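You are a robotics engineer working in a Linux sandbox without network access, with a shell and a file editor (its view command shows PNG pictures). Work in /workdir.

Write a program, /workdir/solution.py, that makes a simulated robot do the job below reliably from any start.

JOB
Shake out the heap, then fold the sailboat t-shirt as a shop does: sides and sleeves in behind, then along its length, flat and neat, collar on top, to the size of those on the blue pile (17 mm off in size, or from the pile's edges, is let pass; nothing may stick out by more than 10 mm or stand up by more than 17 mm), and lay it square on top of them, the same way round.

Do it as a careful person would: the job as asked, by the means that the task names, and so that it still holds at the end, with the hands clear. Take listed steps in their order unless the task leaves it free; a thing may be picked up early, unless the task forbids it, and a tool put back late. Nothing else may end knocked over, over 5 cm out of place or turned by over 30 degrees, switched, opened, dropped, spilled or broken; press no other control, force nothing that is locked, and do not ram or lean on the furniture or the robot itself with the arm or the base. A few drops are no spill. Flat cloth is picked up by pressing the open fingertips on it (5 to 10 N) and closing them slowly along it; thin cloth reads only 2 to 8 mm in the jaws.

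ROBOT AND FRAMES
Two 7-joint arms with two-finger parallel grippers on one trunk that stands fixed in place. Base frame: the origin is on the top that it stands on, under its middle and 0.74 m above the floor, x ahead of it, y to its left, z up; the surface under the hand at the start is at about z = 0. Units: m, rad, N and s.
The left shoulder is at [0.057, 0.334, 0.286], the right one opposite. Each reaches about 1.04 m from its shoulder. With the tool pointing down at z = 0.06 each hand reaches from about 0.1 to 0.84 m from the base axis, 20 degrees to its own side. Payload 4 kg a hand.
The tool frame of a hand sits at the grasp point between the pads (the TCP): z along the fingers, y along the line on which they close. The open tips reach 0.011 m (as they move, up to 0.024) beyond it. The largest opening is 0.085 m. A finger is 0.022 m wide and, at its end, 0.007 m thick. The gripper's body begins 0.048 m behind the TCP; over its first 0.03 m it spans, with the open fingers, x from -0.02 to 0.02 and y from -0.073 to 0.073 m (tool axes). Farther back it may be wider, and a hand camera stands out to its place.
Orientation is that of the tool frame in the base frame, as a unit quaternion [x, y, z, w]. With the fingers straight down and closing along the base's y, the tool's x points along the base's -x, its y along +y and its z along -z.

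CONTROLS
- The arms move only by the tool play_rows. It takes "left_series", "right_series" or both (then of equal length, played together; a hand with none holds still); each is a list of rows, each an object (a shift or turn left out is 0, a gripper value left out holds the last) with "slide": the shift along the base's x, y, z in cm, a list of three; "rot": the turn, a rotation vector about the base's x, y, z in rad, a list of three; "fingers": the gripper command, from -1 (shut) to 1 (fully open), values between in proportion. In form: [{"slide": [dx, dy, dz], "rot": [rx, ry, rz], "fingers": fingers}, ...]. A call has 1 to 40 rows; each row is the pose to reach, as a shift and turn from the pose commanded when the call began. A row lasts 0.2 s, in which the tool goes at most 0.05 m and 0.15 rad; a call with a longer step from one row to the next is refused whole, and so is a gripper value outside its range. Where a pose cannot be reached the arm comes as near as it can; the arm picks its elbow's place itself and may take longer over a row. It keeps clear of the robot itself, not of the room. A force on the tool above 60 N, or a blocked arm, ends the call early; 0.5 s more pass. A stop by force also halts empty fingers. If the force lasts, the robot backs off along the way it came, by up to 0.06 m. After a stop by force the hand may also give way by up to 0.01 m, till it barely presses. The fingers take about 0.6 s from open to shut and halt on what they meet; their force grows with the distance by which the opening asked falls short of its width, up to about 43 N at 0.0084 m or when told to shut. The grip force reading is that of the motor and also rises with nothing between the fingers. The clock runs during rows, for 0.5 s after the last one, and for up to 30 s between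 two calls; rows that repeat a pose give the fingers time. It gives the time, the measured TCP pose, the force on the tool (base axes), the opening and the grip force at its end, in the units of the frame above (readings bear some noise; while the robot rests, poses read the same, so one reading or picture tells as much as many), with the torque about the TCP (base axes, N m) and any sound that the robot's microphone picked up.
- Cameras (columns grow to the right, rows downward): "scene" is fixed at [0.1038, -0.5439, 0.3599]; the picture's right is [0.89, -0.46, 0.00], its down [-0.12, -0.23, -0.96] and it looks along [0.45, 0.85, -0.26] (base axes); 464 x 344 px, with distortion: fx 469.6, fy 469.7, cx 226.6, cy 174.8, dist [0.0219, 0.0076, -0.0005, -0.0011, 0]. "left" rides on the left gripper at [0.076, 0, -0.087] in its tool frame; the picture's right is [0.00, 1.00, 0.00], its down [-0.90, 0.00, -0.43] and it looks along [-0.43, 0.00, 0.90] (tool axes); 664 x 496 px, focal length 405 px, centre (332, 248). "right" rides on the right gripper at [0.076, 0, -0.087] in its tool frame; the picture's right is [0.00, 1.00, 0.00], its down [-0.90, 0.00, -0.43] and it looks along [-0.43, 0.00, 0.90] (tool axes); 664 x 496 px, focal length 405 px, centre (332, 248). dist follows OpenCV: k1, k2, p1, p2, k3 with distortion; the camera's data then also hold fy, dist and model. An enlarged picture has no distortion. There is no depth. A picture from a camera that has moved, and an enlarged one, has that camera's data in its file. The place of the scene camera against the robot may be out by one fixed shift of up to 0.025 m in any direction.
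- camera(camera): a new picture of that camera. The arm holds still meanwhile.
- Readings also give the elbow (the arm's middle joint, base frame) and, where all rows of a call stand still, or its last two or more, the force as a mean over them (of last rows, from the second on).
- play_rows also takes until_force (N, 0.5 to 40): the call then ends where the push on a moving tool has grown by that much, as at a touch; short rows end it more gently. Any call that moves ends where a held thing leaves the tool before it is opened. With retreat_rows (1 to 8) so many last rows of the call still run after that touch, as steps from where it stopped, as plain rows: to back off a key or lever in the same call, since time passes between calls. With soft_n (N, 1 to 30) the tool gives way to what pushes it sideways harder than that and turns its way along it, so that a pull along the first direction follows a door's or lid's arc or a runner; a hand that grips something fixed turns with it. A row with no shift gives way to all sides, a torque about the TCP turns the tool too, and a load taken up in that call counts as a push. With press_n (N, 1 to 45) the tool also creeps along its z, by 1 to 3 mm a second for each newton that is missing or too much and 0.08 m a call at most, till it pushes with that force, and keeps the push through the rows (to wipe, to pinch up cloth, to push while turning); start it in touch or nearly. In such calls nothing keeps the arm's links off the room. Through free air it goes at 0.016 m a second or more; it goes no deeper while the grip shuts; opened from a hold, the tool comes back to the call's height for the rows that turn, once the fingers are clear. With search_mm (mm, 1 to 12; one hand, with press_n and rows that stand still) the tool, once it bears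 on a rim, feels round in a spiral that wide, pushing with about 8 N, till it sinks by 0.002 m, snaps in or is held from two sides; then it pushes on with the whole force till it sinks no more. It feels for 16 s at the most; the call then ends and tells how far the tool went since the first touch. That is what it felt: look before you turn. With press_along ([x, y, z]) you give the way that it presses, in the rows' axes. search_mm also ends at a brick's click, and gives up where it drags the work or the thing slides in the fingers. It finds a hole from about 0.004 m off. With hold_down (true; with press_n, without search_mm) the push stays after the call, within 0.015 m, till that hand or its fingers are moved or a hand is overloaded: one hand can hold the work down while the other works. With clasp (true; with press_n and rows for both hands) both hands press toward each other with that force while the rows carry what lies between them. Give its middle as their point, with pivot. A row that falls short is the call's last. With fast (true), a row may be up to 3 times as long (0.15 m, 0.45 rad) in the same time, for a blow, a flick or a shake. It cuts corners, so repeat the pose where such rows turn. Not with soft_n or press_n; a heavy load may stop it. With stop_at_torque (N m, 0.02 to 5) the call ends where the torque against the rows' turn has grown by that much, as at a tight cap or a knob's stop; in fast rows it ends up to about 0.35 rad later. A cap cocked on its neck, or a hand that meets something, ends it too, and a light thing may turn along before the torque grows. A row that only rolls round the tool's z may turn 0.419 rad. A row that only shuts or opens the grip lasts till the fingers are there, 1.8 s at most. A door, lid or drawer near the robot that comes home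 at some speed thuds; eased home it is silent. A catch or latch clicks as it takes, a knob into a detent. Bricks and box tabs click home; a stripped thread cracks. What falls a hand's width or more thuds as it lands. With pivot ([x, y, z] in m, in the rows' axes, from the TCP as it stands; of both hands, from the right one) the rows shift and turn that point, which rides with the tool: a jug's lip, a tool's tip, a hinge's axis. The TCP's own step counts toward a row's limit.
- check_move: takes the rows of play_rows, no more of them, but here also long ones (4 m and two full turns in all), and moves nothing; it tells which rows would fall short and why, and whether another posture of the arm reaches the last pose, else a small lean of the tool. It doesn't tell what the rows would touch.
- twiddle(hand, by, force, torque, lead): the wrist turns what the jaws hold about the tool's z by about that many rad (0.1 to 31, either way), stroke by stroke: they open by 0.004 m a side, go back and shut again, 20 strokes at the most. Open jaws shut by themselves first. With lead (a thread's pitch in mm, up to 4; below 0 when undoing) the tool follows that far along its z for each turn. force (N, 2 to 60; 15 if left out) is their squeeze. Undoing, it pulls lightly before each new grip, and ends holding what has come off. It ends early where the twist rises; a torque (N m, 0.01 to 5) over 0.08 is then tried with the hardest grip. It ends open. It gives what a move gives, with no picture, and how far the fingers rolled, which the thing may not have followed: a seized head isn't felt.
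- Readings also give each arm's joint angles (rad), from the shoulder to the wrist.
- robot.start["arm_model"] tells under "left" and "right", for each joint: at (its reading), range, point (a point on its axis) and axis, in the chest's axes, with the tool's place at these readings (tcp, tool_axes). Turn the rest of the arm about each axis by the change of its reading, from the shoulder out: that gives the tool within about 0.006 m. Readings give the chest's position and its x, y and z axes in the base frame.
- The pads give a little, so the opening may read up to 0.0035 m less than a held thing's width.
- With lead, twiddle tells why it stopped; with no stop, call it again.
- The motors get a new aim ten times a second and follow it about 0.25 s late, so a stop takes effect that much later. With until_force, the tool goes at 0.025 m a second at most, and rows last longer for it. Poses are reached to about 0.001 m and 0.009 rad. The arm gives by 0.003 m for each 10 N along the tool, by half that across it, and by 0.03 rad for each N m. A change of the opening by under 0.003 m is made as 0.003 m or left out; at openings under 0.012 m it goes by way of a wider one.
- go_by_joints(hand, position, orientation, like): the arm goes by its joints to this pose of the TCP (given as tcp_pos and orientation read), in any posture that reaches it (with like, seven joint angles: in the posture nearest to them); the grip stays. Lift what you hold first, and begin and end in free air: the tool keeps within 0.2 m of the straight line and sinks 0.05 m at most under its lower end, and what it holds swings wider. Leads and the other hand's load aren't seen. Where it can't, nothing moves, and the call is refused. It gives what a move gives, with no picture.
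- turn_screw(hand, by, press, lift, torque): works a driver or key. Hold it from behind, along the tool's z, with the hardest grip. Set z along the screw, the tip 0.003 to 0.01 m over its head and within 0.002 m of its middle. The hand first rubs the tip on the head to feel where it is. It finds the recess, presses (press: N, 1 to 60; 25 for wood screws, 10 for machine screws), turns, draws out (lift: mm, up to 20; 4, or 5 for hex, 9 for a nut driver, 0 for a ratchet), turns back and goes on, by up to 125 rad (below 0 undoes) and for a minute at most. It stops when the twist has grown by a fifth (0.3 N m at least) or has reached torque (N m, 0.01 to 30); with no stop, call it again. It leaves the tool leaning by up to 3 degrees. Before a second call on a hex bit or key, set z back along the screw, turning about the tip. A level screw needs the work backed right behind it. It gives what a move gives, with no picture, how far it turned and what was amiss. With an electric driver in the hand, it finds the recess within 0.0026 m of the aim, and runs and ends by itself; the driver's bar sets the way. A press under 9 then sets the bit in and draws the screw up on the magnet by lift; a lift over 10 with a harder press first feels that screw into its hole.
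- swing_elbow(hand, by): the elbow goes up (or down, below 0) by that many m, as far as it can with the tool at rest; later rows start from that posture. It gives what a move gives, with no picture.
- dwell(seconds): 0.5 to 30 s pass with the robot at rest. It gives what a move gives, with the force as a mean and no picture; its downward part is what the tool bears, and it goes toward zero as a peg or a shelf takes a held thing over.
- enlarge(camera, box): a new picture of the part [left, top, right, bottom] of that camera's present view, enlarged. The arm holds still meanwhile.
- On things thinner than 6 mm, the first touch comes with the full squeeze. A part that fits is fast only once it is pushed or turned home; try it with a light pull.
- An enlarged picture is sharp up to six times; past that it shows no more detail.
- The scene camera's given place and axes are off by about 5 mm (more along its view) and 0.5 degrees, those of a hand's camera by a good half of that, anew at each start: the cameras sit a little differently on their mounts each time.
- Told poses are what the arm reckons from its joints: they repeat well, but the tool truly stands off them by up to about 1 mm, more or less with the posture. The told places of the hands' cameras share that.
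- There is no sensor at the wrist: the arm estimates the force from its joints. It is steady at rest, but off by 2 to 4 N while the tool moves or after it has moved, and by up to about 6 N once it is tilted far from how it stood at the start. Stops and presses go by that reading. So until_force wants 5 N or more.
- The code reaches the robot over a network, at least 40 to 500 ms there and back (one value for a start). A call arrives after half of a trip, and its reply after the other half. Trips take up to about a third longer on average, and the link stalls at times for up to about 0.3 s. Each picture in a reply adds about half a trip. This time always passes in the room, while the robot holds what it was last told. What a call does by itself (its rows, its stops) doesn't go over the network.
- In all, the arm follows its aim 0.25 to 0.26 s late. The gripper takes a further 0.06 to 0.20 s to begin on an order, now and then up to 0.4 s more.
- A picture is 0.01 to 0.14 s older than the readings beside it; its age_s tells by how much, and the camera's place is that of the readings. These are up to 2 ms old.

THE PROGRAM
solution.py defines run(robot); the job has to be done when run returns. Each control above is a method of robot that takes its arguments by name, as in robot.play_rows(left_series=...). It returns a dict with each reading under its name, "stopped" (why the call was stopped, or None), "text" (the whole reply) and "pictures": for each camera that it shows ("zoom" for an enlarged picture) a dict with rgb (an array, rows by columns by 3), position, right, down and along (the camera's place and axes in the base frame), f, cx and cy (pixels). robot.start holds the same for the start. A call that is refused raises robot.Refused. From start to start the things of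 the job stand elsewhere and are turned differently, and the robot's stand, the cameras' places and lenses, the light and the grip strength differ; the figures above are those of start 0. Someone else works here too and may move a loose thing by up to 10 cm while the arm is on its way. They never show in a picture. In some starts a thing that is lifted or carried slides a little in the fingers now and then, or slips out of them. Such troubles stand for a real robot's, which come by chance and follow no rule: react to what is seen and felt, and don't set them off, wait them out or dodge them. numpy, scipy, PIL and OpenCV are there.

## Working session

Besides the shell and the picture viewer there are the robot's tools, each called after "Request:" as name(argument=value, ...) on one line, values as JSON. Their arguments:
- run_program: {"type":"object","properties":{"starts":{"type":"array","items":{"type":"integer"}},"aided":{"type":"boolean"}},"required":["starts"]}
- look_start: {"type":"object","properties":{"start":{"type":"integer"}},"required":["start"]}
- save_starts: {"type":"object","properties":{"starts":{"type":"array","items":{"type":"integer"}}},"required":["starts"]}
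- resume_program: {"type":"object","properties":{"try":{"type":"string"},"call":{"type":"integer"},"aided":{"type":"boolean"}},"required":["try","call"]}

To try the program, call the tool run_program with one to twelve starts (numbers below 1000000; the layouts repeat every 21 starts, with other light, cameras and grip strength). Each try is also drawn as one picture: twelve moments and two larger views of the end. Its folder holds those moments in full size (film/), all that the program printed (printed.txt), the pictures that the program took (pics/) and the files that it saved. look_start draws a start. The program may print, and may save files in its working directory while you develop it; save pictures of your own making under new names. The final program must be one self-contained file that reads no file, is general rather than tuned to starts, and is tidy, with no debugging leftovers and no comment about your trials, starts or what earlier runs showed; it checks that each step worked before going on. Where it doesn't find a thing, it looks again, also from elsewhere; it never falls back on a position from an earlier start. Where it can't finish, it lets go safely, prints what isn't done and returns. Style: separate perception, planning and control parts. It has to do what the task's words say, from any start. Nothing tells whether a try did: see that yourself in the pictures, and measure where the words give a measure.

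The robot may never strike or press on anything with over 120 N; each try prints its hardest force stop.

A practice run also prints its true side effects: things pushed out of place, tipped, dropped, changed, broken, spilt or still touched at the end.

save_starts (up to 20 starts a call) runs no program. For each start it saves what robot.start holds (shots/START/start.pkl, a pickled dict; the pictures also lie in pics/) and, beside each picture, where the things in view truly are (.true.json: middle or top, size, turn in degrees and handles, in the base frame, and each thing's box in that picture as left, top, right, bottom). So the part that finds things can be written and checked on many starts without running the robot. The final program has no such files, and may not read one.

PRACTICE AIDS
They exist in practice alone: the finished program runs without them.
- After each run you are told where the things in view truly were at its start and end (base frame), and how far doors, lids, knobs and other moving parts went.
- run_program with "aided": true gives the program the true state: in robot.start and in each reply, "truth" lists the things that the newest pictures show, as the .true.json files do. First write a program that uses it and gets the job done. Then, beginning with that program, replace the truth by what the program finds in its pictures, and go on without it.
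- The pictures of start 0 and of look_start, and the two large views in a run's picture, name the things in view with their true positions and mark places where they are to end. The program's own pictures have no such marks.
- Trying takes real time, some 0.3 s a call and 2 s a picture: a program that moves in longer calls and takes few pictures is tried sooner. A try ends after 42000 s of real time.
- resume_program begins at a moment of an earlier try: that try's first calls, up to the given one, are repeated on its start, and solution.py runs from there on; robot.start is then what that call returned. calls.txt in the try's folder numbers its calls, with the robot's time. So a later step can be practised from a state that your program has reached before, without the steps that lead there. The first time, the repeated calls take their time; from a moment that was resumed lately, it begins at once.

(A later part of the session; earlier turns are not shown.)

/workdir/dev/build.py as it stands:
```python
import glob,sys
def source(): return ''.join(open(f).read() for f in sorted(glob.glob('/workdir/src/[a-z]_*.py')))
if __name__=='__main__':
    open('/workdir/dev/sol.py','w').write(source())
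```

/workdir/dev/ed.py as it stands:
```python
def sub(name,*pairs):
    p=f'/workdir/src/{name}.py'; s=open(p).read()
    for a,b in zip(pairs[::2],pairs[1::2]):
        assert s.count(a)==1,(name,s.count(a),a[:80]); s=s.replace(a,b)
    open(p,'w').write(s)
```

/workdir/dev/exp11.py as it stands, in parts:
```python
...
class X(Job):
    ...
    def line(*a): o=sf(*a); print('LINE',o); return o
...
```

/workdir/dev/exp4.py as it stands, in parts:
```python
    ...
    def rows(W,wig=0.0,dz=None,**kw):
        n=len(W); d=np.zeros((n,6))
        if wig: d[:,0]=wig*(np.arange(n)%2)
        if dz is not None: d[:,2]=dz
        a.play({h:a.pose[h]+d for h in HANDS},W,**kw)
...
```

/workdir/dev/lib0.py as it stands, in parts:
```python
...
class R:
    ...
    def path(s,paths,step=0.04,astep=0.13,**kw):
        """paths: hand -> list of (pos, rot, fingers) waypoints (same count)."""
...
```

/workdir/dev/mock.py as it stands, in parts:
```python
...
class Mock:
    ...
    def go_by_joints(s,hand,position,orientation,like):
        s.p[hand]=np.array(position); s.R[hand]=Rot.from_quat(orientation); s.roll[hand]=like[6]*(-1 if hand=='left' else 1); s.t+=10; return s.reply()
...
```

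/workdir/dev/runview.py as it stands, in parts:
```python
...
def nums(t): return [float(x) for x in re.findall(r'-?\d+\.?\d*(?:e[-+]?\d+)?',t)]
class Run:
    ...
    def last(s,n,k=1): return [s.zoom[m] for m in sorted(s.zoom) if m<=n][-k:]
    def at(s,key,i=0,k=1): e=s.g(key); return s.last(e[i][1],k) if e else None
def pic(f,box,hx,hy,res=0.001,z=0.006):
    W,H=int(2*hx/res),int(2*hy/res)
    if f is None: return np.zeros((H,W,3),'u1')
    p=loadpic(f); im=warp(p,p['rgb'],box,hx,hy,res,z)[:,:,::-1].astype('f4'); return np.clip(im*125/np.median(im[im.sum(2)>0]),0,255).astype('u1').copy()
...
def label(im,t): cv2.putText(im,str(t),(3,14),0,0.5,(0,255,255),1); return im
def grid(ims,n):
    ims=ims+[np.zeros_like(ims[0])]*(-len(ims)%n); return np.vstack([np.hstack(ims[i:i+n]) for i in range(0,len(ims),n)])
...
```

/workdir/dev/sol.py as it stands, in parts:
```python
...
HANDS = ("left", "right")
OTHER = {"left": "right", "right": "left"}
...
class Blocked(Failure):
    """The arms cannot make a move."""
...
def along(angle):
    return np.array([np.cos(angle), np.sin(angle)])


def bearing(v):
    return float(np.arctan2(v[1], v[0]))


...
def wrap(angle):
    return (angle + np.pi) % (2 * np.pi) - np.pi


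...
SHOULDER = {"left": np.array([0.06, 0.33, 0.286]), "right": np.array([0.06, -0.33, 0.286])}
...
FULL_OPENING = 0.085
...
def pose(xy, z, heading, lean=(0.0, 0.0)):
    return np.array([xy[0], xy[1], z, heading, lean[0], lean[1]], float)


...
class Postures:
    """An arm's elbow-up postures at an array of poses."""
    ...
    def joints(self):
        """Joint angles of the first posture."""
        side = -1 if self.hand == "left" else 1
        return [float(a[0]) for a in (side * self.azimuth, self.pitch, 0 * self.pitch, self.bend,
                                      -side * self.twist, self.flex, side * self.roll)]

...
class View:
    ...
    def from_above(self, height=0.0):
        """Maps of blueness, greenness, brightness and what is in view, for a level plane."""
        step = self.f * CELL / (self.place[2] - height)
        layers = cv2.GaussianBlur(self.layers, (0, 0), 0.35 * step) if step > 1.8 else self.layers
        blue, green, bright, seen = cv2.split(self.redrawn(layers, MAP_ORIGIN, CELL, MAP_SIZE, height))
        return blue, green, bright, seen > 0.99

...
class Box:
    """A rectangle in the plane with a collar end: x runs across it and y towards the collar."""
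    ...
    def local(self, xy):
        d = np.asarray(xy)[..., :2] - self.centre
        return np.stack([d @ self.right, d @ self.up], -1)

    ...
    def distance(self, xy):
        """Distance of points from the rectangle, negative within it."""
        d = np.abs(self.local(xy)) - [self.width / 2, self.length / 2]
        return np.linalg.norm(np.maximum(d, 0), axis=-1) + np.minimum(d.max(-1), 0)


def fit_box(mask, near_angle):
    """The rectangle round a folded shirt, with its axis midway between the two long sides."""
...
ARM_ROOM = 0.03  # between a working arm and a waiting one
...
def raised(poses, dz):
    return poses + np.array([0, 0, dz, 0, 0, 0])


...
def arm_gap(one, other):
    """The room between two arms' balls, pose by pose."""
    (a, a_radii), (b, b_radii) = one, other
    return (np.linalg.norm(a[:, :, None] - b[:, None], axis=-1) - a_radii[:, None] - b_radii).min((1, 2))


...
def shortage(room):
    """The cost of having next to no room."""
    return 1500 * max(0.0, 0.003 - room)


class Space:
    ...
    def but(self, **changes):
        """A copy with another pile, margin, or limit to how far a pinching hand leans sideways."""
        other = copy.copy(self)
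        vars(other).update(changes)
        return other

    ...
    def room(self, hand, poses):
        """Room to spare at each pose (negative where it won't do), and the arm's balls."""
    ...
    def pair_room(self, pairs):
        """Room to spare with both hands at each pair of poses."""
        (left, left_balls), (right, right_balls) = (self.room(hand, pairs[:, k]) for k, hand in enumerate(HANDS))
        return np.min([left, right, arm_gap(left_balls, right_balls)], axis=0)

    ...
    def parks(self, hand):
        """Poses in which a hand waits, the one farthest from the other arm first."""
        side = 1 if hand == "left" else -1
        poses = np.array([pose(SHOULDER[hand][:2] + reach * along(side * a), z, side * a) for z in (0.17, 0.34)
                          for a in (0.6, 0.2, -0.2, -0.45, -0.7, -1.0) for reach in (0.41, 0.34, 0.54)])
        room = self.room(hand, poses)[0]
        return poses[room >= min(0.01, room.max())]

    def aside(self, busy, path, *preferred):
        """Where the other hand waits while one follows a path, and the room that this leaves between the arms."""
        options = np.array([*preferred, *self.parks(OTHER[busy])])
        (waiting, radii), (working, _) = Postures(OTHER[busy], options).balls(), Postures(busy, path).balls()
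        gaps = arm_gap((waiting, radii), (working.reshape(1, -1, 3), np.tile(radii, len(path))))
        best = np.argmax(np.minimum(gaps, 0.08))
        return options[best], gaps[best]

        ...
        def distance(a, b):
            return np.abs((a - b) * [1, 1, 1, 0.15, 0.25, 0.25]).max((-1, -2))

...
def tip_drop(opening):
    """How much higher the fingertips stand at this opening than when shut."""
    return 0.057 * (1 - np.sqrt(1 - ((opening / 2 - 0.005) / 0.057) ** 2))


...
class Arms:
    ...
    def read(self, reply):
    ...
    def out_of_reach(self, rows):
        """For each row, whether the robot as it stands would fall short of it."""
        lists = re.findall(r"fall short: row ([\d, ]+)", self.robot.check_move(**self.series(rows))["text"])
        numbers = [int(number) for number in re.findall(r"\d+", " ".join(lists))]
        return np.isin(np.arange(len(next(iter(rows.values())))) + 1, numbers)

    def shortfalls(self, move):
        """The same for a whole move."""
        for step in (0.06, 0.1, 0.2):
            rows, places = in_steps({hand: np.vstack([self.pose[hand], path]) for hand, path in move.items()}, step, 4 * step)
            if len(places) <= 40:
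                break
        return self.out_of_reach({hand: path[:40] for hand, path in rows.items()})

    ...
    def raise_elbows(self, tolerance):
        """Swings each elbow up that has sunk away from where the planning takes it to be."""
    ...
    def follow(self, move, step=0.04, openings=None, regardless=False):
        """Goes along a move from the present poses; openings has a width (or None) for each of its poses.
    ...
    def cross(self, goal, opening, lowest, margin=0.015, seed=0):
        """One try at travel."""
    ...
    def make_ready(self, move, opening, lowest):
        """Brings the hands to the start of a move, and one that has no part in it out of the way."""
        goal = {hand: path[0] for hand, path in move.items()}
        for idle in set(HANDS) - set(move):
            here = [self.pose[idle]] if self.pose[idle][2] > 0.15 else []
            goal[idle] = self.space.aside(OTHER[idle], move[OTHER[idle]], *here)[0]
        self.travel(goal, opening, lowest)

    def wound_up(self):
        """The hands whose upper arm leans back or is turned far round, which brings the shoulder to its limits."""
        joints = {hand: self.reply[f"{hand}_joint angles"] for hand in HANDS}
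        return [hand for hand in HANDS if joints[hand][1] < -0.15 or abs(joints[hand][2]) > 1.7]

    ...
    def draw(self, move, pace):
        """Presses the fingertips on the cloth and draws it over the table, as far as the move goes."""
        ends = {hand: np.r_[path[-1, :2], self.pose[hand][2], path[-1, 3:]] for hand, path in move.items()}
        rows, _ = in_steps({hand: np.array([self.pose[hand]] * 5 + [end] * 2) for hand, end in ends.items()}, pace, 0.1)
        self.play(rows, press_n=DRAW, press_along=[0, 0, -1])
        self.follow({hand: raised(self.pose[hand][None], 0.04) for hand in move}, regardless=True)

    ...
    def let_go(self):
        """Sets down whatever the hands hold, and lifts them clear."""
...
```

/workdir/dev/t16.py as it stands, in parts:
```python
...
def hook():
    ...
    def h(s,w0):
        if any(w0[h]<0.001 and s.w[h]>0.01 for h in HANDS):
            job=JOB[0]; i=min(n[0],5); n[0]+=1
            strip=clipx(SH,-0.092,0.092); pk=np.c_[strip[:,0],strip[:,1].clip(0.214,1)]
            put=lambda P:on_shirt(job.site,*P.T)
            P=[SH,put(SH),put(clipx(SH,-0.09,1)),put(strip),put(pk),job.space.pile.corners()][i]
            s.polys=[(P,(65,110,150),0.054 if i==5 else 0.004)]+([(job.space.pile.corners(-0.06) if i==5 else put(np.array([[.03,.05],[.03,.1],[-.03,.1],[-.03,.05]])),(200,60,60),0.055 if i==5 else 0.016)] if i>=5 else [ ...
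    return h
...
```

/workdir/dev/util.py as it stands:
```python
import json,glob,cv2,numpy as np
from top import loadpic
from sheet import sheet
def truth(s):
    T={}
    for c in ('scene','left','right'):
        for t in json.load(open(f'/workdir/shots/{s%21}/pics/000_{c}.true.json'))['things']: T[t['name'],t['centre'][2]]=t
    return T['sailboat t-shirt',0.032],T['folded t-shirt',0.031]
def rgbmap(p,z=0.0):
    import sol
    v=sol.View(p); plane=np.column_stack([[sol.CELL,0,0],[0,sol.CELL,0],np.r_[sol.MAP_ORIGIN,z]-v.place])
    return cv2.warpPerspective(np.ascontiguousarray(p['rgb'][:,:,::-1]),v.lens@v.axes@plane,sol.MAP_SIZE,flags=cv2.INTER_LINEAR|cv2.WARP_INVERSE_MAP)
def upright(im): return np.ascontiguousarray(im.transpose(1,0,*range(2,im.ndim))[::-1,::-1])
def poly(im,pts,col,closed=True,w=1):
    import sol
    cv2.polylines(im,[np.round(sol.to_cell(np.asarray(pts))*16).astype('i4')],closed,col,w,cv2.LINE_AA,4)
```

View /workdir/view/a.png

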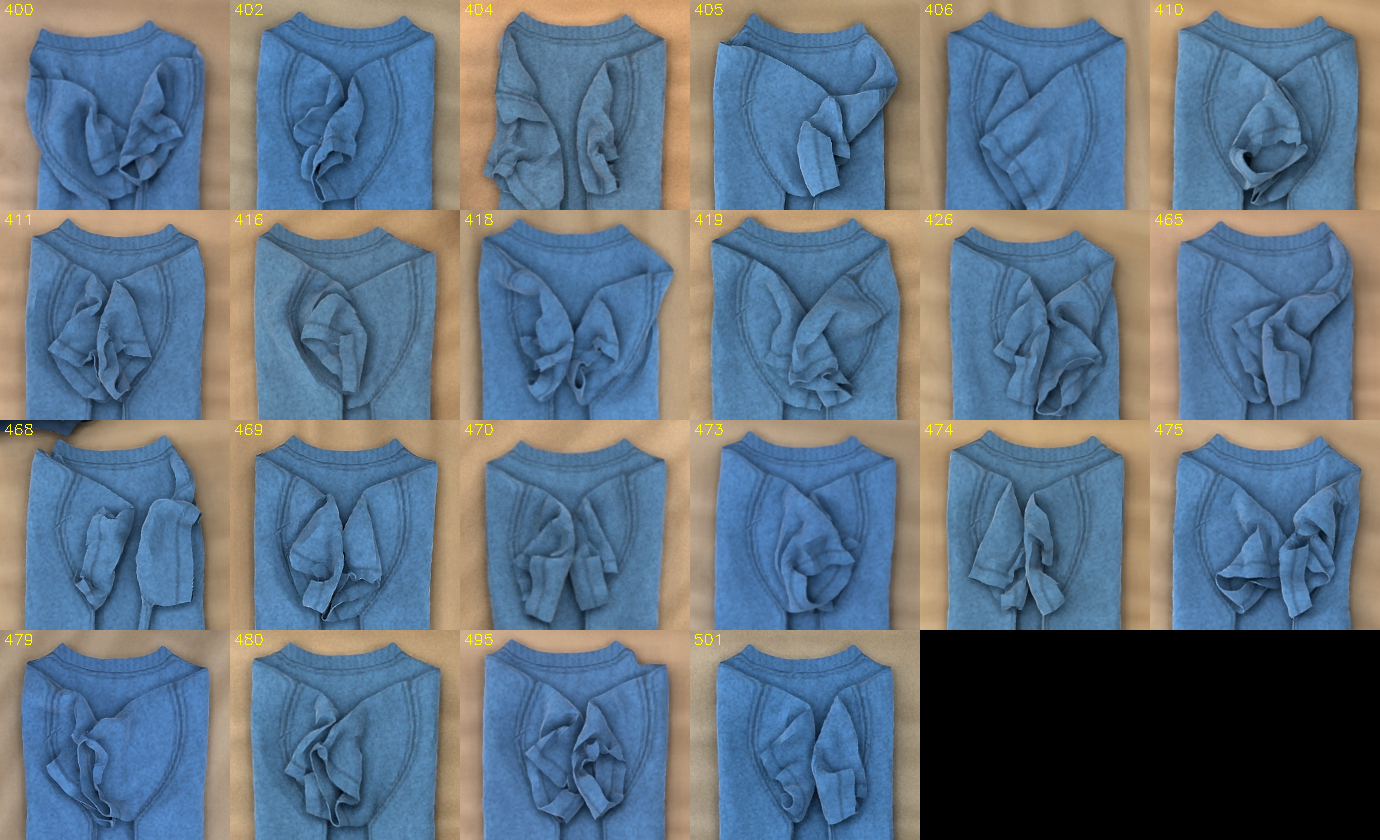

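```bash
cd /workdir/dev; cat > v20.py <<'E'
import sys
from runview import *
ims=[]
for d in sorted(glob.glob('/workdir/runs/02[24]_start*')):
    try: r=Run(os.path.basename(d)); n0=r.g('BODY')[0][1]; n1=r.g('STRIP')[0][1]; r.at('STRIP')[0]
    except Exception as x: continue
    want=int(sys.argv[1]); k=0; last=None
    for pl in [x for x in r.g('PLAN') if n0<=x[1]<=n1]:
        v=[nums(t) for t in re.findall(r'array\(\[([^\]]*)\]',pl[2])]
        if len(v)<4: continue
        q=[r.body.local(np.array(p[:2])) for p in v]; i=0 if q[0][1]>q[2][1] else 2
        if abs(q[i][0]-q[i+1][0])<0.11: continue
        side=int(np.sign(q[i][0]-q[i+1][0])); k+=1
        if side==want: last=(pl,v[i],v[i+1],k,i)
    if not last: continue
    pl,a,b,k,i=last; n=[e[1] for e in r.g('SEEN') if e[1]<=pl[1]][-1]
    mid=r.body.local((np.array(a[:2])+b[:2])/2); box=Box(r.body.at(mid[0]+want*0.04,0.13),r.body.angle,0,0); hx,hy,res=0.135,0.105,0.00115
    im=pic(r.last(n)[0],box,hx,hy,res,0.006); P=lambda a:(int((a[0]+hx)/res),int((hy-a[1])/res))
    q=box.local(np.array(a[:2])); dd=box.local(box.centre+along(a[3]+np.pi/2))*0.018; cv2.line(im,P(q-dd),P(q+dd),(0,0,255),1)
    ln=np.array([b[4:6]@r.body.right,b[4:6]@r.body.up])
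    ims.append(label(im,f"{r.start} #{k} {'LR'[i//2]} {ln[0]:.1f},{ln[1]:.1f}"))
cv2.imwrite('/workdir/view/a.png',grid(ims,6))
E
./py v20.py 1
```

```text
(no output)
```

View /workdir/view/a.png

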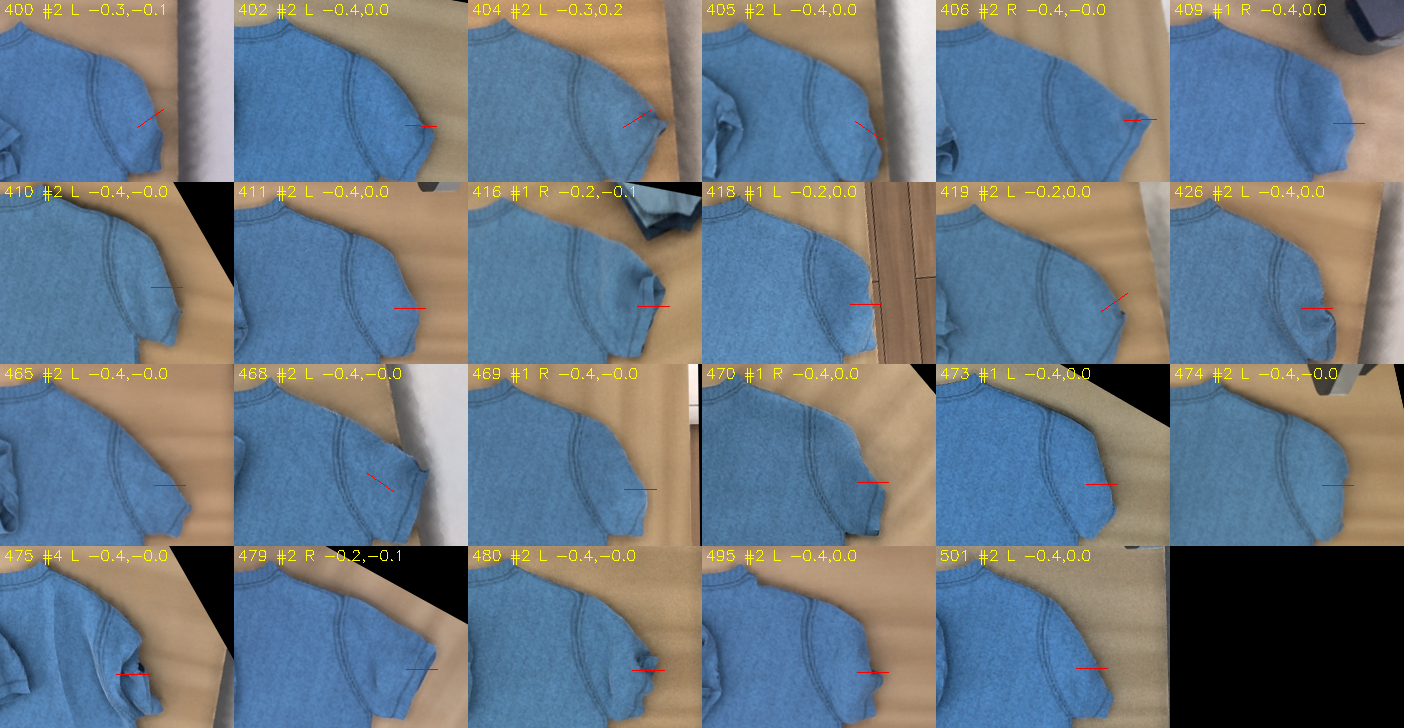

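```bash
cd /workdir/dev; cat > e1.py <<'E'
from ed import sub
sub('c_space',
'''def crossing(move):''','''def from_above(balls):
    centres, radii = balls
    return centres[..., :2], radii


def crossing(move):''',
'''    def pair_room(self, pairs):
        """Room to spare with both hands at each pair of poses."""
        (left, left_balls), (right, right_balls) = (self.room(hand, pairs[:, k]) for k, hand in enumerate(HANDS))
        return np.min([left, right, arm_gap(left_balls, right_balls)], axis=0)
''','''    def pair_room(self, pairs, overlap=np.inf):
        """Room to spare with both hands at each pair of poses, if seen from above the arms may overlap by so much."""
        (left, left_balls), (right, right_balls) = (self.room(hand, pairs[:, k]) for k, hand in enumerate(HANDS))
        return np.min([left, right, arm_gap(left_balls, right_balls),
                       arm_gap(from_above(left_balls), from_above(right_balls)) + overlap], axis=0)
''',
'tightness = self.pair_room(ends) - 0.004','tightness = self.pair_room(ends, OVERLAP) - 0.004',
'np.flatnonzero(self.pair_room(rows) < needed)','np.flatnonzero(self.pair_room(rows, OVERLAP) < needed)',
'''ARM_ROOM = 0.03  # between a working arm and a waiting one
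''','''ARM_ROOM = 0.03  # between a working arm and a waiting one
OVERLAP = 0.04  # on the way, one arm does not pass over the other
''')
sub('e_control',
'''        for attempt, margin in enumerate((0.02, 0.03, 0.01, 0.015)):
            self.unwind()
            with contextlib.suppress(Blocked):
                self.cross(goal, opening, lowest, margin, attempt)
                if not self.wound_up():
                    return self.raise_elbows(0.05)
        raise Blocked("no free way for the arms was found")
''','''        for attempt, margin in enumerate((0.02, 0.03, 0.01, 0.015)):
            self.unwind()
            before = dict(self.pose)
            with contextlib.suppress(Blocked):
                self.cross(goal, opening, lowest, margin, attempt)
                if not self.wound_up():
                    return self.raise_elbows(0.05)
            if attempt == 1 and all(np.linalg.norm(self.pose[hand][:3] - before[hand][:3]) < 0.02 for hand in HANDS):
                self.get_free()
        raise Blocked("no free way for the arms was found")
''',
'''    def unwind(self):
        """Takes such arms by their joints to the usual posture."""
        for hand in self.wound_up():
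            with contextlib.suppress(Blocked):
                self.cross({hand: np.r_[self.pose[hand][:2], max(self.pose[hand][2], 0.22), self.pose[hand][3:]],
                            OTHER[hand]: self.space.parks(OTHER[hand])[0]}, FULL_OPENING, 0.14)
            arm = Postures(hand, pose([0.42, 0.55 * SHOULDER[hand][1]], 0.3, 0.0))
            self.read(self.robot.go_by_joints(hand=hand, position=arm.tcp[0].tolist(), like=arm.joints(),
                                              orientation=Rotation.from_matrix(arm.axes[0]).as_quat().tolist()))
''','''    def up_high(self, hand):
        return raised(self.pose[hand], max(0.22 - self.pose[hand][2], 0.0))

    def go_home(self, hand):
        """Takes an arm by its joints to the usual posture, if its hand is high enough for that."""
        arm = Postures(hand, pose([0.42, 0.55 * SHOULDER[hand][1]], 0.3, 0.0))
        if self.pose[hand][2] > 0.13:
            with contextlib.suppress(self.robot.Refused):
                self.read(self.robot.go_by_joints(hand=hand, position=arm.tcp[0].tolist(), like=arm.joints(),
                                                  orientation=Rotation.from_matrix(arm.axes[0]).as_quat().tolist()))

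    def unwind(self):
        for hand in self.wound_up():
            with contextlib.suppress(Blocked):
                self.cross({hand: self.up_high(hand), OTHER[hand]: self.space.parks(OTHER[hand])[0]}, FULL_OPENING, 0.14)
            self.go_home(hand)

    def get_free(self):
        """Where the arms cannot even set out, takes them home one by one, first the one that reaches out less."""
        if any(self.out_of_reach({hand: raised(self.pose[hand][None], 0.03)})[0] for hand in HANDS):
            for hand in sorted(HANDS, key=lambda hand: np.linalg.norm(self.pose[hand][:2] - SHOULDER[hand][:2])):
                with contextlib.suppress(Blocked):
                    self.follow({hand: self.up_high(hand)[None]}, regardless=True)
                self.go_home(hand)
''')
E
python e1.py && python build.py; grep -n "Not done" -B8 ../runs/024_start474/log.txt | cut -c1-420; cat mock.py | head -70
```

```text
198-#161 swing_elbow n=0 {'hand': 'left', 'by': 0.06388687427728322} real=3 t=280.3 l:[0.358, 0.054, 0.089] w=0.0285 g=0.1 F=[0.7, 0.1, 0.3] q=[1.7, 0.7, 1.0, 2.2, -0.7, 0.3, 2.0] e=[0.03, 0.07, 0.61] !! left hand out of reach, approached as far as the arm can: row 1
199-#162 swing_elbow n=0 {'hand': 'right', 'by': 0.02391268984425225} real=3 t=281.3 r:[0.491, 0.076, 0.095] w=0.0280 g=0.1 F=[1.4, -1.6, 0.4] q=[1.0, 1.1, 0.4, 0.7, -0.0, 1.6, -1.6] e=[0.27, -0.01, 0.46] !! right hand out of reach, approached as far as the arm can: row 1
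200-#163 check_move n=18 {} real=2 t=None !! left hand would fall short: row 1 (row 1: the arm would meet the other arm; short by 0.011 m and 0.0 rad; another posture of the arm reaches the last pose)
201-PACKET [ 0. -0.] 7.993605777301127e-15 0.17669283328835228 0.44634182162686076
202-#164 check_move n=3 {} real=1 t=None !! left hand would fall short: row 1, 2, 3 (row 1: the arm would meet the other arm; short by 0.031 m and 0.0 rad; no clear posture reaches the last pose from here; it does with the tool turned by [-0.157, -0.192, -0.07] rad about the base axes)
203-#165 swing_elbow n=0 {'hand': 'left', 'by': 0.06388687427728322} real=2 t=282.5 l:[0.358, 0.054, 0.089] w=0.0285 g=0.2 F=[0.5, 0.2, 0.5] q=[1.7, 0.7, 1.0, 2.2, -0.7, 0.3, 2.0] e=[0.03, 0.07, 0.61] !! left hand out of reach, approached as far as the arm can: row 1
204-#166 swing_elbow n=0 {'hand': 'right', 'by': 0.02391268984425225} real=3 t=283.4 r:[0.491, 0.076, 0.095] w=0.0280 g=0.0 F=[1.4, -1.6, 0.5] q=[1.0, 1.1, 0.4, 0.7, -0.0, 1.6, -1.6] e=[0.27, -0.01, 0.46] !! right hand out of reach, approached as far as the arm can: row 1
205-#167 check_move n=3 {} real=1 t=None !! left hand would fall short: row 1, 2, 3 (row 1: the arm would meet the other arm; short by 0.031 m and 0.0 rad; no clear posture reaches the last pose from here; it does with the tool turned by [-0.157, -0.192, -0.07] rad about the base axes)
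206:Not done: no free way for the arms was found.
"""Kinematic stand-in for the robot: no cloth physics; renders a flat scene."""
import pickle, numpy as np, cv2, sol
from scipy.spatial.transform import Rotation as Rot
import util
class Refused(Exception): pass
class Mock:
    Refused=Refused
    def __init__(s,start,table,verbose=False):
        s.start=pickle.load(open(f'/workdir/shots/{start}/start.pkl','rb')); s.table=table; s.verbose=verbose
        s.shirt,s.pile=util.truth(start); s.t=0; s.log=[]
        s.p={h:np.array(s.start[h+'_tcp_pos']) for h in sol.HANDS}; s.R={h:Rot.from_quat(s.start[h+'_orientation']) for h in sol.HANDS}
        s.roll={h:s.start[h+'_joint angles'][6]*(-1 if h=='left' else 1) for h in sol.HANDS}; s.w={h:0.085 for h in sol.HANDS}
        c=np.array(s.shirt['own_corners']); s.polys=[(np.array([c[2][:2]+(c[2]-c[3])[:2]*0.1,s.shirt['neck'][:2],c[3][:2]+(c[3]-c[2])[:2]*0.1,c[0][:2]]),(65,110,150))]
        s.start['truth']=[s.shirt,s.pile]; s.hook=None; s.worst=1
    def arm(s,h):
        P=sol.pose_of(s.p[h],s.R[h].as_matrix(),0); a=sol.Postures(h,P); P[3]+=2*np.pi*np.round((s.roll[h]-a.roll[0])/2/np.pi); a=sol.Postures(h,P); s.roll[h]=a.roll[0]; return a
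    def reply(s,**k):
        o={'stopped':None,'text':'','t':round(s.t,1),'pictures':{},'truth':[s.shirt,s.pile]}
        for h in sol.HANDS:
            a=s.arm(h); o.update({h+'_tcp_pos':s.p[h].tolist(),h+'_orientation':s.R[h].as_quat().tolist(),h+'_joint angles':a.joints(),h+'_gripper_width':max(s.w[h],0.005),h+'_ft_force':[0,0,0],h+'_elbow':a.elbow[0].tolist(),h+'_gripper_force':10})
        o.update(k); return o
    def play_rows(s,left_series=None,right_series=None,fast=False,**k):
        ser={h:r for h,r in zip(sol.HANDS,(left_series,right_series)) if r}; n=len(next(iter(ser.values())))
        assert 1<=n<=40 and all(len(r)==n for r in ser.values()); assert not(fast and 'press_n' in k)
        import json; json.dumps(ser)
        p0,R0=dict(s.p),dict(s.R); m=3 if fast else 1; w0=dict(s.w)
        for i in range(n):
            for h,rows in ser.items():
                p=p0[h]+np.array(rows[i].get('slide',[0,0,0]))/100; R=Rot.from_rotvec(rows[i].get('rot',[0,0,0]))*R0[h]
                if np.linalg.norm(p-s.p[h])>0.05*m or (R*s.R[h].inv()).magnitude()>0.15*m: raise AssertionError(f'row {i} too long {np.linalg.norm(p-s.p[h])} {(R*s.R[h].inv()).magnitude()}')
                s.p[h],s.R[h]=p,R
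                if 'fingers' in rows[i]: s.w[h]=(rows[i]['fingers']+1)/2*0.085
            A={h:s.arm(h) for h in sol.HANDS}; g=min(sol.arm_gap(A['left'].balls(),A['right'].balls())[0],*[A[h].slack[0] for h in ser])
            s.worst=min(s.worst,g)
            if g<-0.01 and s.verbose: print('  MOCK tight',round(g,3),i,{h:(np.round(s.p[h],2),round(A[h].slack[0],3)) for h in A})
        s.t+=n*0.2+0.7
        if s.hook: s.hook(s,w0)
        return s.reply()
    def go_by_joints(s,hand,position,orientation,like):
        s.p[hand]=np.array(position); s.R[hand]=Rot.from_quat(orientation); s.roll[hand]=like[6]*(-1 if hand=='left' else 1); s.t+=10; return s.reply()
    def check_move(s,left_series=None,right_series=None):
        assert all(len(r)<=40 for r in(left_series,right_series) if r); s.t+=0.25; return {'text':'every row is in reach','stopped':None}
    def swing_elbow(s,hand,by): s.t+=2; return s.reply()
    def dwell(s,seconds): s.t+=seconds; return s.reply()
    def render(s,h,f,cx,cy):
        A=s.R[h].as_matrix(); ax=sol.CAMERA_AXES@A.T; pos=s.p[h]+A@sol.CAMERA_PLACE
        im=np.zeros((496,664,3),'u1'); im[:]=(120,85,65)
        def fill(P,z,col):
            P=np.asarray(P); P=np.concatenate([np.linspace(a,b,30) for a,b in zip(P,np.roll(P,-1,0))]); d=(np.c_[P,np.full(len(P),z)]-pos)@ax.T; d=d[d[:,2]>0.03]
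            if len(d)>2: cv2.fillPoly(im,[np.round((d[:,:2]/d[:,2:]*f+[cx,cy])*16).astype('i4')],col,cv2.LINE_AA,4)
        for w in s.table.walls:
            n=w[:2]; t=sol.left_of(n); o=n*w[2]; fill([o+t,o-t,o-t+n*0.5,o+t+n*0.5],0,(160,160,160))
        fill(s.table.corners,0,(165,135,103))
        b=sol.Box(s.pile['centre'][:2],np.radians(s.pile['yaw']+90),0.18,0.22)
        fill(b.at(np.array([-.088,.088,.09,.06,.05,0,-.05,-.06,-.09]),np.array([-.11,-.11,.088,.098,.11,.1,.11,.098,.088])),0.031,(110,145,160))
        for P,col,*z in s.polys: fill(P,z[0] if z else 0.004,col)
        return {'rgb':im,'position':pos,'right':ax[0],'down':ax[1],'along':ax[2],'f':f,'cx':cx,'cy':cy}
    def camera(s,camera): s.t+=0.3; return {'pictures':{camera:s.render(camera,404.7,332,248) if camera!='scene' else None},'truth':[s.shirt,s.pile]}
    def enlarge(s,camera,box):
        assert box[0]>=0 and box[1]>=0 and box[2]<=664 and box[3]<=496,box
        k=664/(box[2]-box[0]); s.t+=0.3; return {'pictures':{'zoom':s.render(camera,404.7*k,(332-box[0])*k,(248-box[1])*k)},'truth':[s.shirt,s.pile]}
def table_of(s):
    import glob
    fs=sorted(glob.glob(f'/workdir/runs/006_start{s%21}/pics/*.png'))[3:7]
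    vs=[sol.View(util.loadpic(f)) for f in fs]; wood=[vs[2].wood_colour(),vs[3].wood_colour()]
    return sol.Table([v.balance(wood[i%2]) for i,v in enumerate(vs)])
```

```bash
cd /workdir/dev; cat > e2.py <<'E'
from ed import sub
sub('c_space',
'''def from_above(balls):
    centres, radii = balls
    return centres[..., :2], radii
''','''def gap_from_above(pairs):
    """The same as it looks from above, at each pair of poses."""
    balls = (Postures(hand, pairs[:, k]).balls() for k, hand in enumerate(HANDS))
    return arm_gap(*((centres[..., :2], radii) for centres, radii in balls))
''',
'''    def pair_room(self, pairs, overlap=np.inf):
        """Room to spare with both hands at each pair of poses, if seen from above the arms may overlap by so much."""
        (left, left_balls), (right, right_balls) = (self.room(hand, pairs[:, k]) for k, hand in enumerate(HANDS))
        return np.min([left, right, arm_gap(left_balls, right_balls),
                       arm_gap(from_above(left_balls), from_above(right_balls)) + overlap], axis=0)
''','''    def pair_room(self, pairs):
        """Room to spare with both hands at each pair of poses."""
        (left, left_balls), (right, right_balls) = (self.room(hand, pairs[:, k]) for k, hand in enumerate(HANDS))
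        return np.min([left, right, arm_gap(left_balls, right_balls)], axis=0)
''',
'''        ends = np.array([start, goal])
        tightness = self.pair_room(ends, OVERLAP) - 0.004

''','''        def rooms(pairs):
            return np.column_stack([self.pair_room(pairs), gap_from_above(pairs) + OVERLAP])

''',
'''            needed = np.minimum(tightness + 0.05 * distance(rows[:, None], ends), margin).min(1)
            blocked = np.flatnonzero(self.pair_room(rows, OVERLAP) < needed)
''','''            needed = np.minimum(tightness + 0.05 * distance(rows[:, None], ends)[..., None], margin).min(1)
            blocked = np.flatnonzero((rooms(rows) < needed).any(1))
''',
'''        random = np.random.default_rng(seed)
''','''        ends, random = np.array([start, goal]), np.random.default_rng(seed)
        tightness = rooms(ends) - 0.004
''')
sub('e_control',
'''        """Where the arms cannot even set out, takes them home one by one, first the one that reaches out less."""
        if any(self.out_of_reach({hand: raised(self.pose[hand][None], 0.03)})[0] for hand in HANDS):
            for hand in sorted(HANDS, key=lambda hand: np.linalg.norm(self.pose[hand][:2] - SHOULDER[hand][:2])):
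                with contextlib.suppress(Blocked):
                    self.follow({hand: self.up_high(hand)[None]}, regardless=True)
                self.go_home(hand)
''','''        """Where an arm cannot even rise, takes both home by their joints, that one last."""
        stuck = {hand: self.out_of_reach({hand: raised(self.pose[hand][None], 0.03)})[0] for hand in HANDS}
        for hand in sorted(HANDS, key=stuck.get) if any(stuck.values()) else ():
            with contextlib.suppress(Blocked):
                self.follow({hand: self.up_high(hand)[None]}, regardless=True)
            self.go_home(hand)
''')
E
python e2.py && python build.py
cat > variants.py <<'E'
import numpy as np,re,itertools,contextlib
class Enough(Exception): pass
A=[('firm','x'),('shove','x'),('firm','y'),('shove','y')]
B=[('light','x'),('shove','x'),('light','y'),('shove','y')]
C=[('shove','x'),('firm','x'),('shove','y'),('firm','y')]
D=[('shove','x'),('light','x'),('firm','turn'),('firm','x')]
V={504:dict(ops=A),505:dict(ops=C),506:dict(ops=B),507:dict(ops=D),508:dict(ops=C),509:dict(ops=C),
   510:dict(ops=C),511:dict(ops=A),512:dict(ops=B),513:dict(ops=D),514:dict(ops=A),515:dict(ops=B)}
def patch(sol,X,v):
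    from sol import unit,pose,bearing,HANDS,shortage,ARM_ROOM,Blocked,tip_drop,fit_box,wrap,FULL_OPENING,raised,left_of
    sol.FOLD_TRIES=1
    def strokes(space,places,way,best):
        options=[]
        for hand,lean in itertools.product(HANDS,(0,0.15,0.3,0.5,-0.15,-0.3)):
            paths=np.array([[pose(p,z,bearing(way)+h*np.pi+t,-lean*way) for p,z,t in places] for h in range(-2,3)])
            room=space.but(pile=None).room(hand,paths.reshape(-1,6))[0].reshape(5,-1).min(1)
            path,room=paths[room.argmax()],room.max()
            if room>-0.02: room=min(room,space.aside(hand,path)[1]-ARM_ROOM)
            options.append((shortage(room)+200*max(0.0,0.025-room)+8*abs(lean-best),lean,{hand:path}))
        return sorted(options,key=lambda o:o[0])
    def ready(job,options):
        for cost,lean,move in options[:3]:
            if cost>25: break
            with contextlib.suppress(Blocked):
                job.arms.make_ready(move,FULL_OPENING,job.lowest)
                if not job.arms.shortfalls(move).any(): print('STROKE',round(cost,1),lean,list(move)); return move
        print('NOSTROKE',round(options[0][0],1))
    def act(job,st,kind,axis):
        pile=job.space.pile; o=st.overhang; off=np.array([o[0]-o[1],o[2]-o[3]])/2; k=int(axis=='y'); drop=tip_drop(FULL_OPENING)
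        turn=0.0; amount=-np.sign(off[k])*max(abs(off[k]),0.016)
        if axis=='turn': turn=0.15; amount=np.sign(amount)*0.002
        way=np.sign(amount)*(pile.up if k else pile.right); half=(pile.length if k else pile.width)/2
        lead,trail=(o[2*k],o[2*k+1]) if amount>0 else (o[2*k+1],o[2*k]); high=pile.height+0.06; shift=abs(amount)*way
        mid=pile.centre+off[1-k]*(pile.right if k else pile.up)
        print('OP',kind,axis,round(amount,4),'angle',round(wrap(fit_box(st.cloth.mask,pile.angle).angle-pile.angle),3))
        if kind=='shove':
            p=mid-(half+trail+0.011)*way; z=pile.height+0.002-drop; e=p+shift+0.004*way
            move=ready(job,strokes(job.space,[(p-0.012*way,high,0),(p-0.012*way,z,0),(e,z,0),(e-0.02*way,z+0.003,0),(e-0.02*way,high,0)],way,0.0))
            if move:
                job.arms.follow({h:q[1:2] for h,q in move.items()},0.03); job.arms.follow({h:q[2:3] for h,q in move.items()},0.008); job.arms.follow({h:q[3:] for h,q in move.items()},0.03)
        else:
            p=mid+(0 if turn else half+lead-(0.055 if k and amount>0 else 0.035))*way; z=pile.height+(0.014 if kind=='firm' else 0.017)-drop
            move=ready(job,strokes(job.space,[(p,high,0),(p,z,0),(p+shift,z,turn),(p+shift,high,turn)],way,0.0))
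            if move:
                job.arms.follow({h:q[1:2] for h,q in move.items()},0.02)
                if kind=='firm': job.arms.draw({h:q[1:3] for h,q in move.items()},0.008)
                else: job.arms.follow({h:q[2:3] for h,q in move.items()},0.008); job.arms.follow({h:q[3:] for h,q in move.items()},0.03)
        return move
    ins=X.inspect
    def inspect(job):
        st=ins(job)
        for kind,axis in v.get('ops',()):
            try: done=act(job,st,kind,axis)
            except Blocked as e: print('OPFAIL',e); job.arms.let_go(); done=True
            if done: st=ins(job)
        raise Enough
    X.inspect=inspect
E
(timeout 560 ./py t16.py exp12 507 &  timeout 560 ./py t16.py exp12 511; wait); grep -h "^OP\|STROKE\|^STACK" /tmp/mock507.txt /tmp/mock511.txt
```

```text
511 t 195 worst 0.002 cpu 113.0 ROOM 0 [0. 0.] heap 265 82 SITE [ 0.42 -0.12] 6.1086523819801535 Not done: the shirt is not folded to the size of the pile. db 4.4 0.0 0.0 0.0 0.0 mock 0
507 t 180 worst -0.001 cpu 134.0 ROOM 0 [0. 0.] heap 282 97 SITE [ 0.47 -0.11] 1.7453292519943295 Not done: the shirt is not folded to the size of the pile. db 4.6 0.0 0.0 0.0 2.0 mock 0
```

```bash
cd /workdir/dev; sed -i 's/strip\[:,1\].clip(0.214,1)\]/strip[:,1].clip(0,0.224)-0.02]/; s/\] if i>=5 else \[\])/] if i>=4 else [])/' t16.py; (timeout 560 ./py t16.py exp12 507 &  timeout 560 ./py t16.py exp12 511; wait); grep -h "^OP\|STROKE\|^STACK" /tmp/mock507.txt /tmp/mock511.txt
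```

```text
511 t 279 worst 0.002 cpu 117.9 ROOM 0 [0. 0.] heap 265 82 SITE [ 0.42 -0.12] 6.1086523819801535 db 4.4 0.0 0.0 0.0 0.0 2 mock 0
507 t 275 worst -0.001 cpu 139.2 ROOM 0 [0. 0.] heap 282 98 SITE [ 0.47 -0.11] 1.7453292519943295 db 4.6 0.0 0.0 0.0 2.0 0 mock 0
STACK 155 [-0.001 -0.002 -0.001 -0.002] 0.039 0.0 []
OP shove x -0.016 angle 0.001
STROKE 0.0 0 ['right']
STACK 173 [-0.001 -0.001 -0.    -0.003] 0.039 0.0 []
OP light x 0.016 angle -0.0
STROKE 0.0 0 ['right']
STACK 191 [-0.001 -0.001 -0.    -0.003] 0.039 0.0 []
OP firm turn 0.002 angle -0.0
STROKE 0.0 0 ['left']
STACK 212 [-0.001 -0.001 -0.    -0.003] 0.039 0.0 []
OP firm x 0.016 angle -0.0
STROKE 0.0 0 ['right']
STACK 229 [-0.001 -0.001 -0.    -0.003] 0.039 0.0 []
STACK 152 [-0.002 -0.001 -0.001 -0.002] 0.039 0.0 []
OP firm x 0.016 angle 0.001
STROKE 0.0 0 ['right']
STACK 169 [-0.002 -0.    -0.002 -0.   ] 0.039 0.0 []
OP shove x 0.016 angle -0.0
STROKE 0.0 0 ['left']
STACK 187 [-0.002 -0.    -0.002 -0.   ] 0.039 0.0 []
OP firm y 0.016 angle -0.0
STROKE 0.0 0 ['right']
STACK 204 [-0.002 -0.    -0.002 -0.   ] 0.039 0.0 []
OP shove y 0.016 angle -0.0
STROKE 0.2 0 ['left']
STACK 222 [-0.002 -0.    -0.002 -0.   ] 0.039 0.0 []
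```

```bash
cd /workdir/dev; nohup nice -n 19 bash -c 'sleep 1500; for s in $(seq 504 524); do ./py t16.py exp12 $s; done' > /tmp/mockall.txt 2>&1 &
sleep 1; echo started
```

```text
started
```

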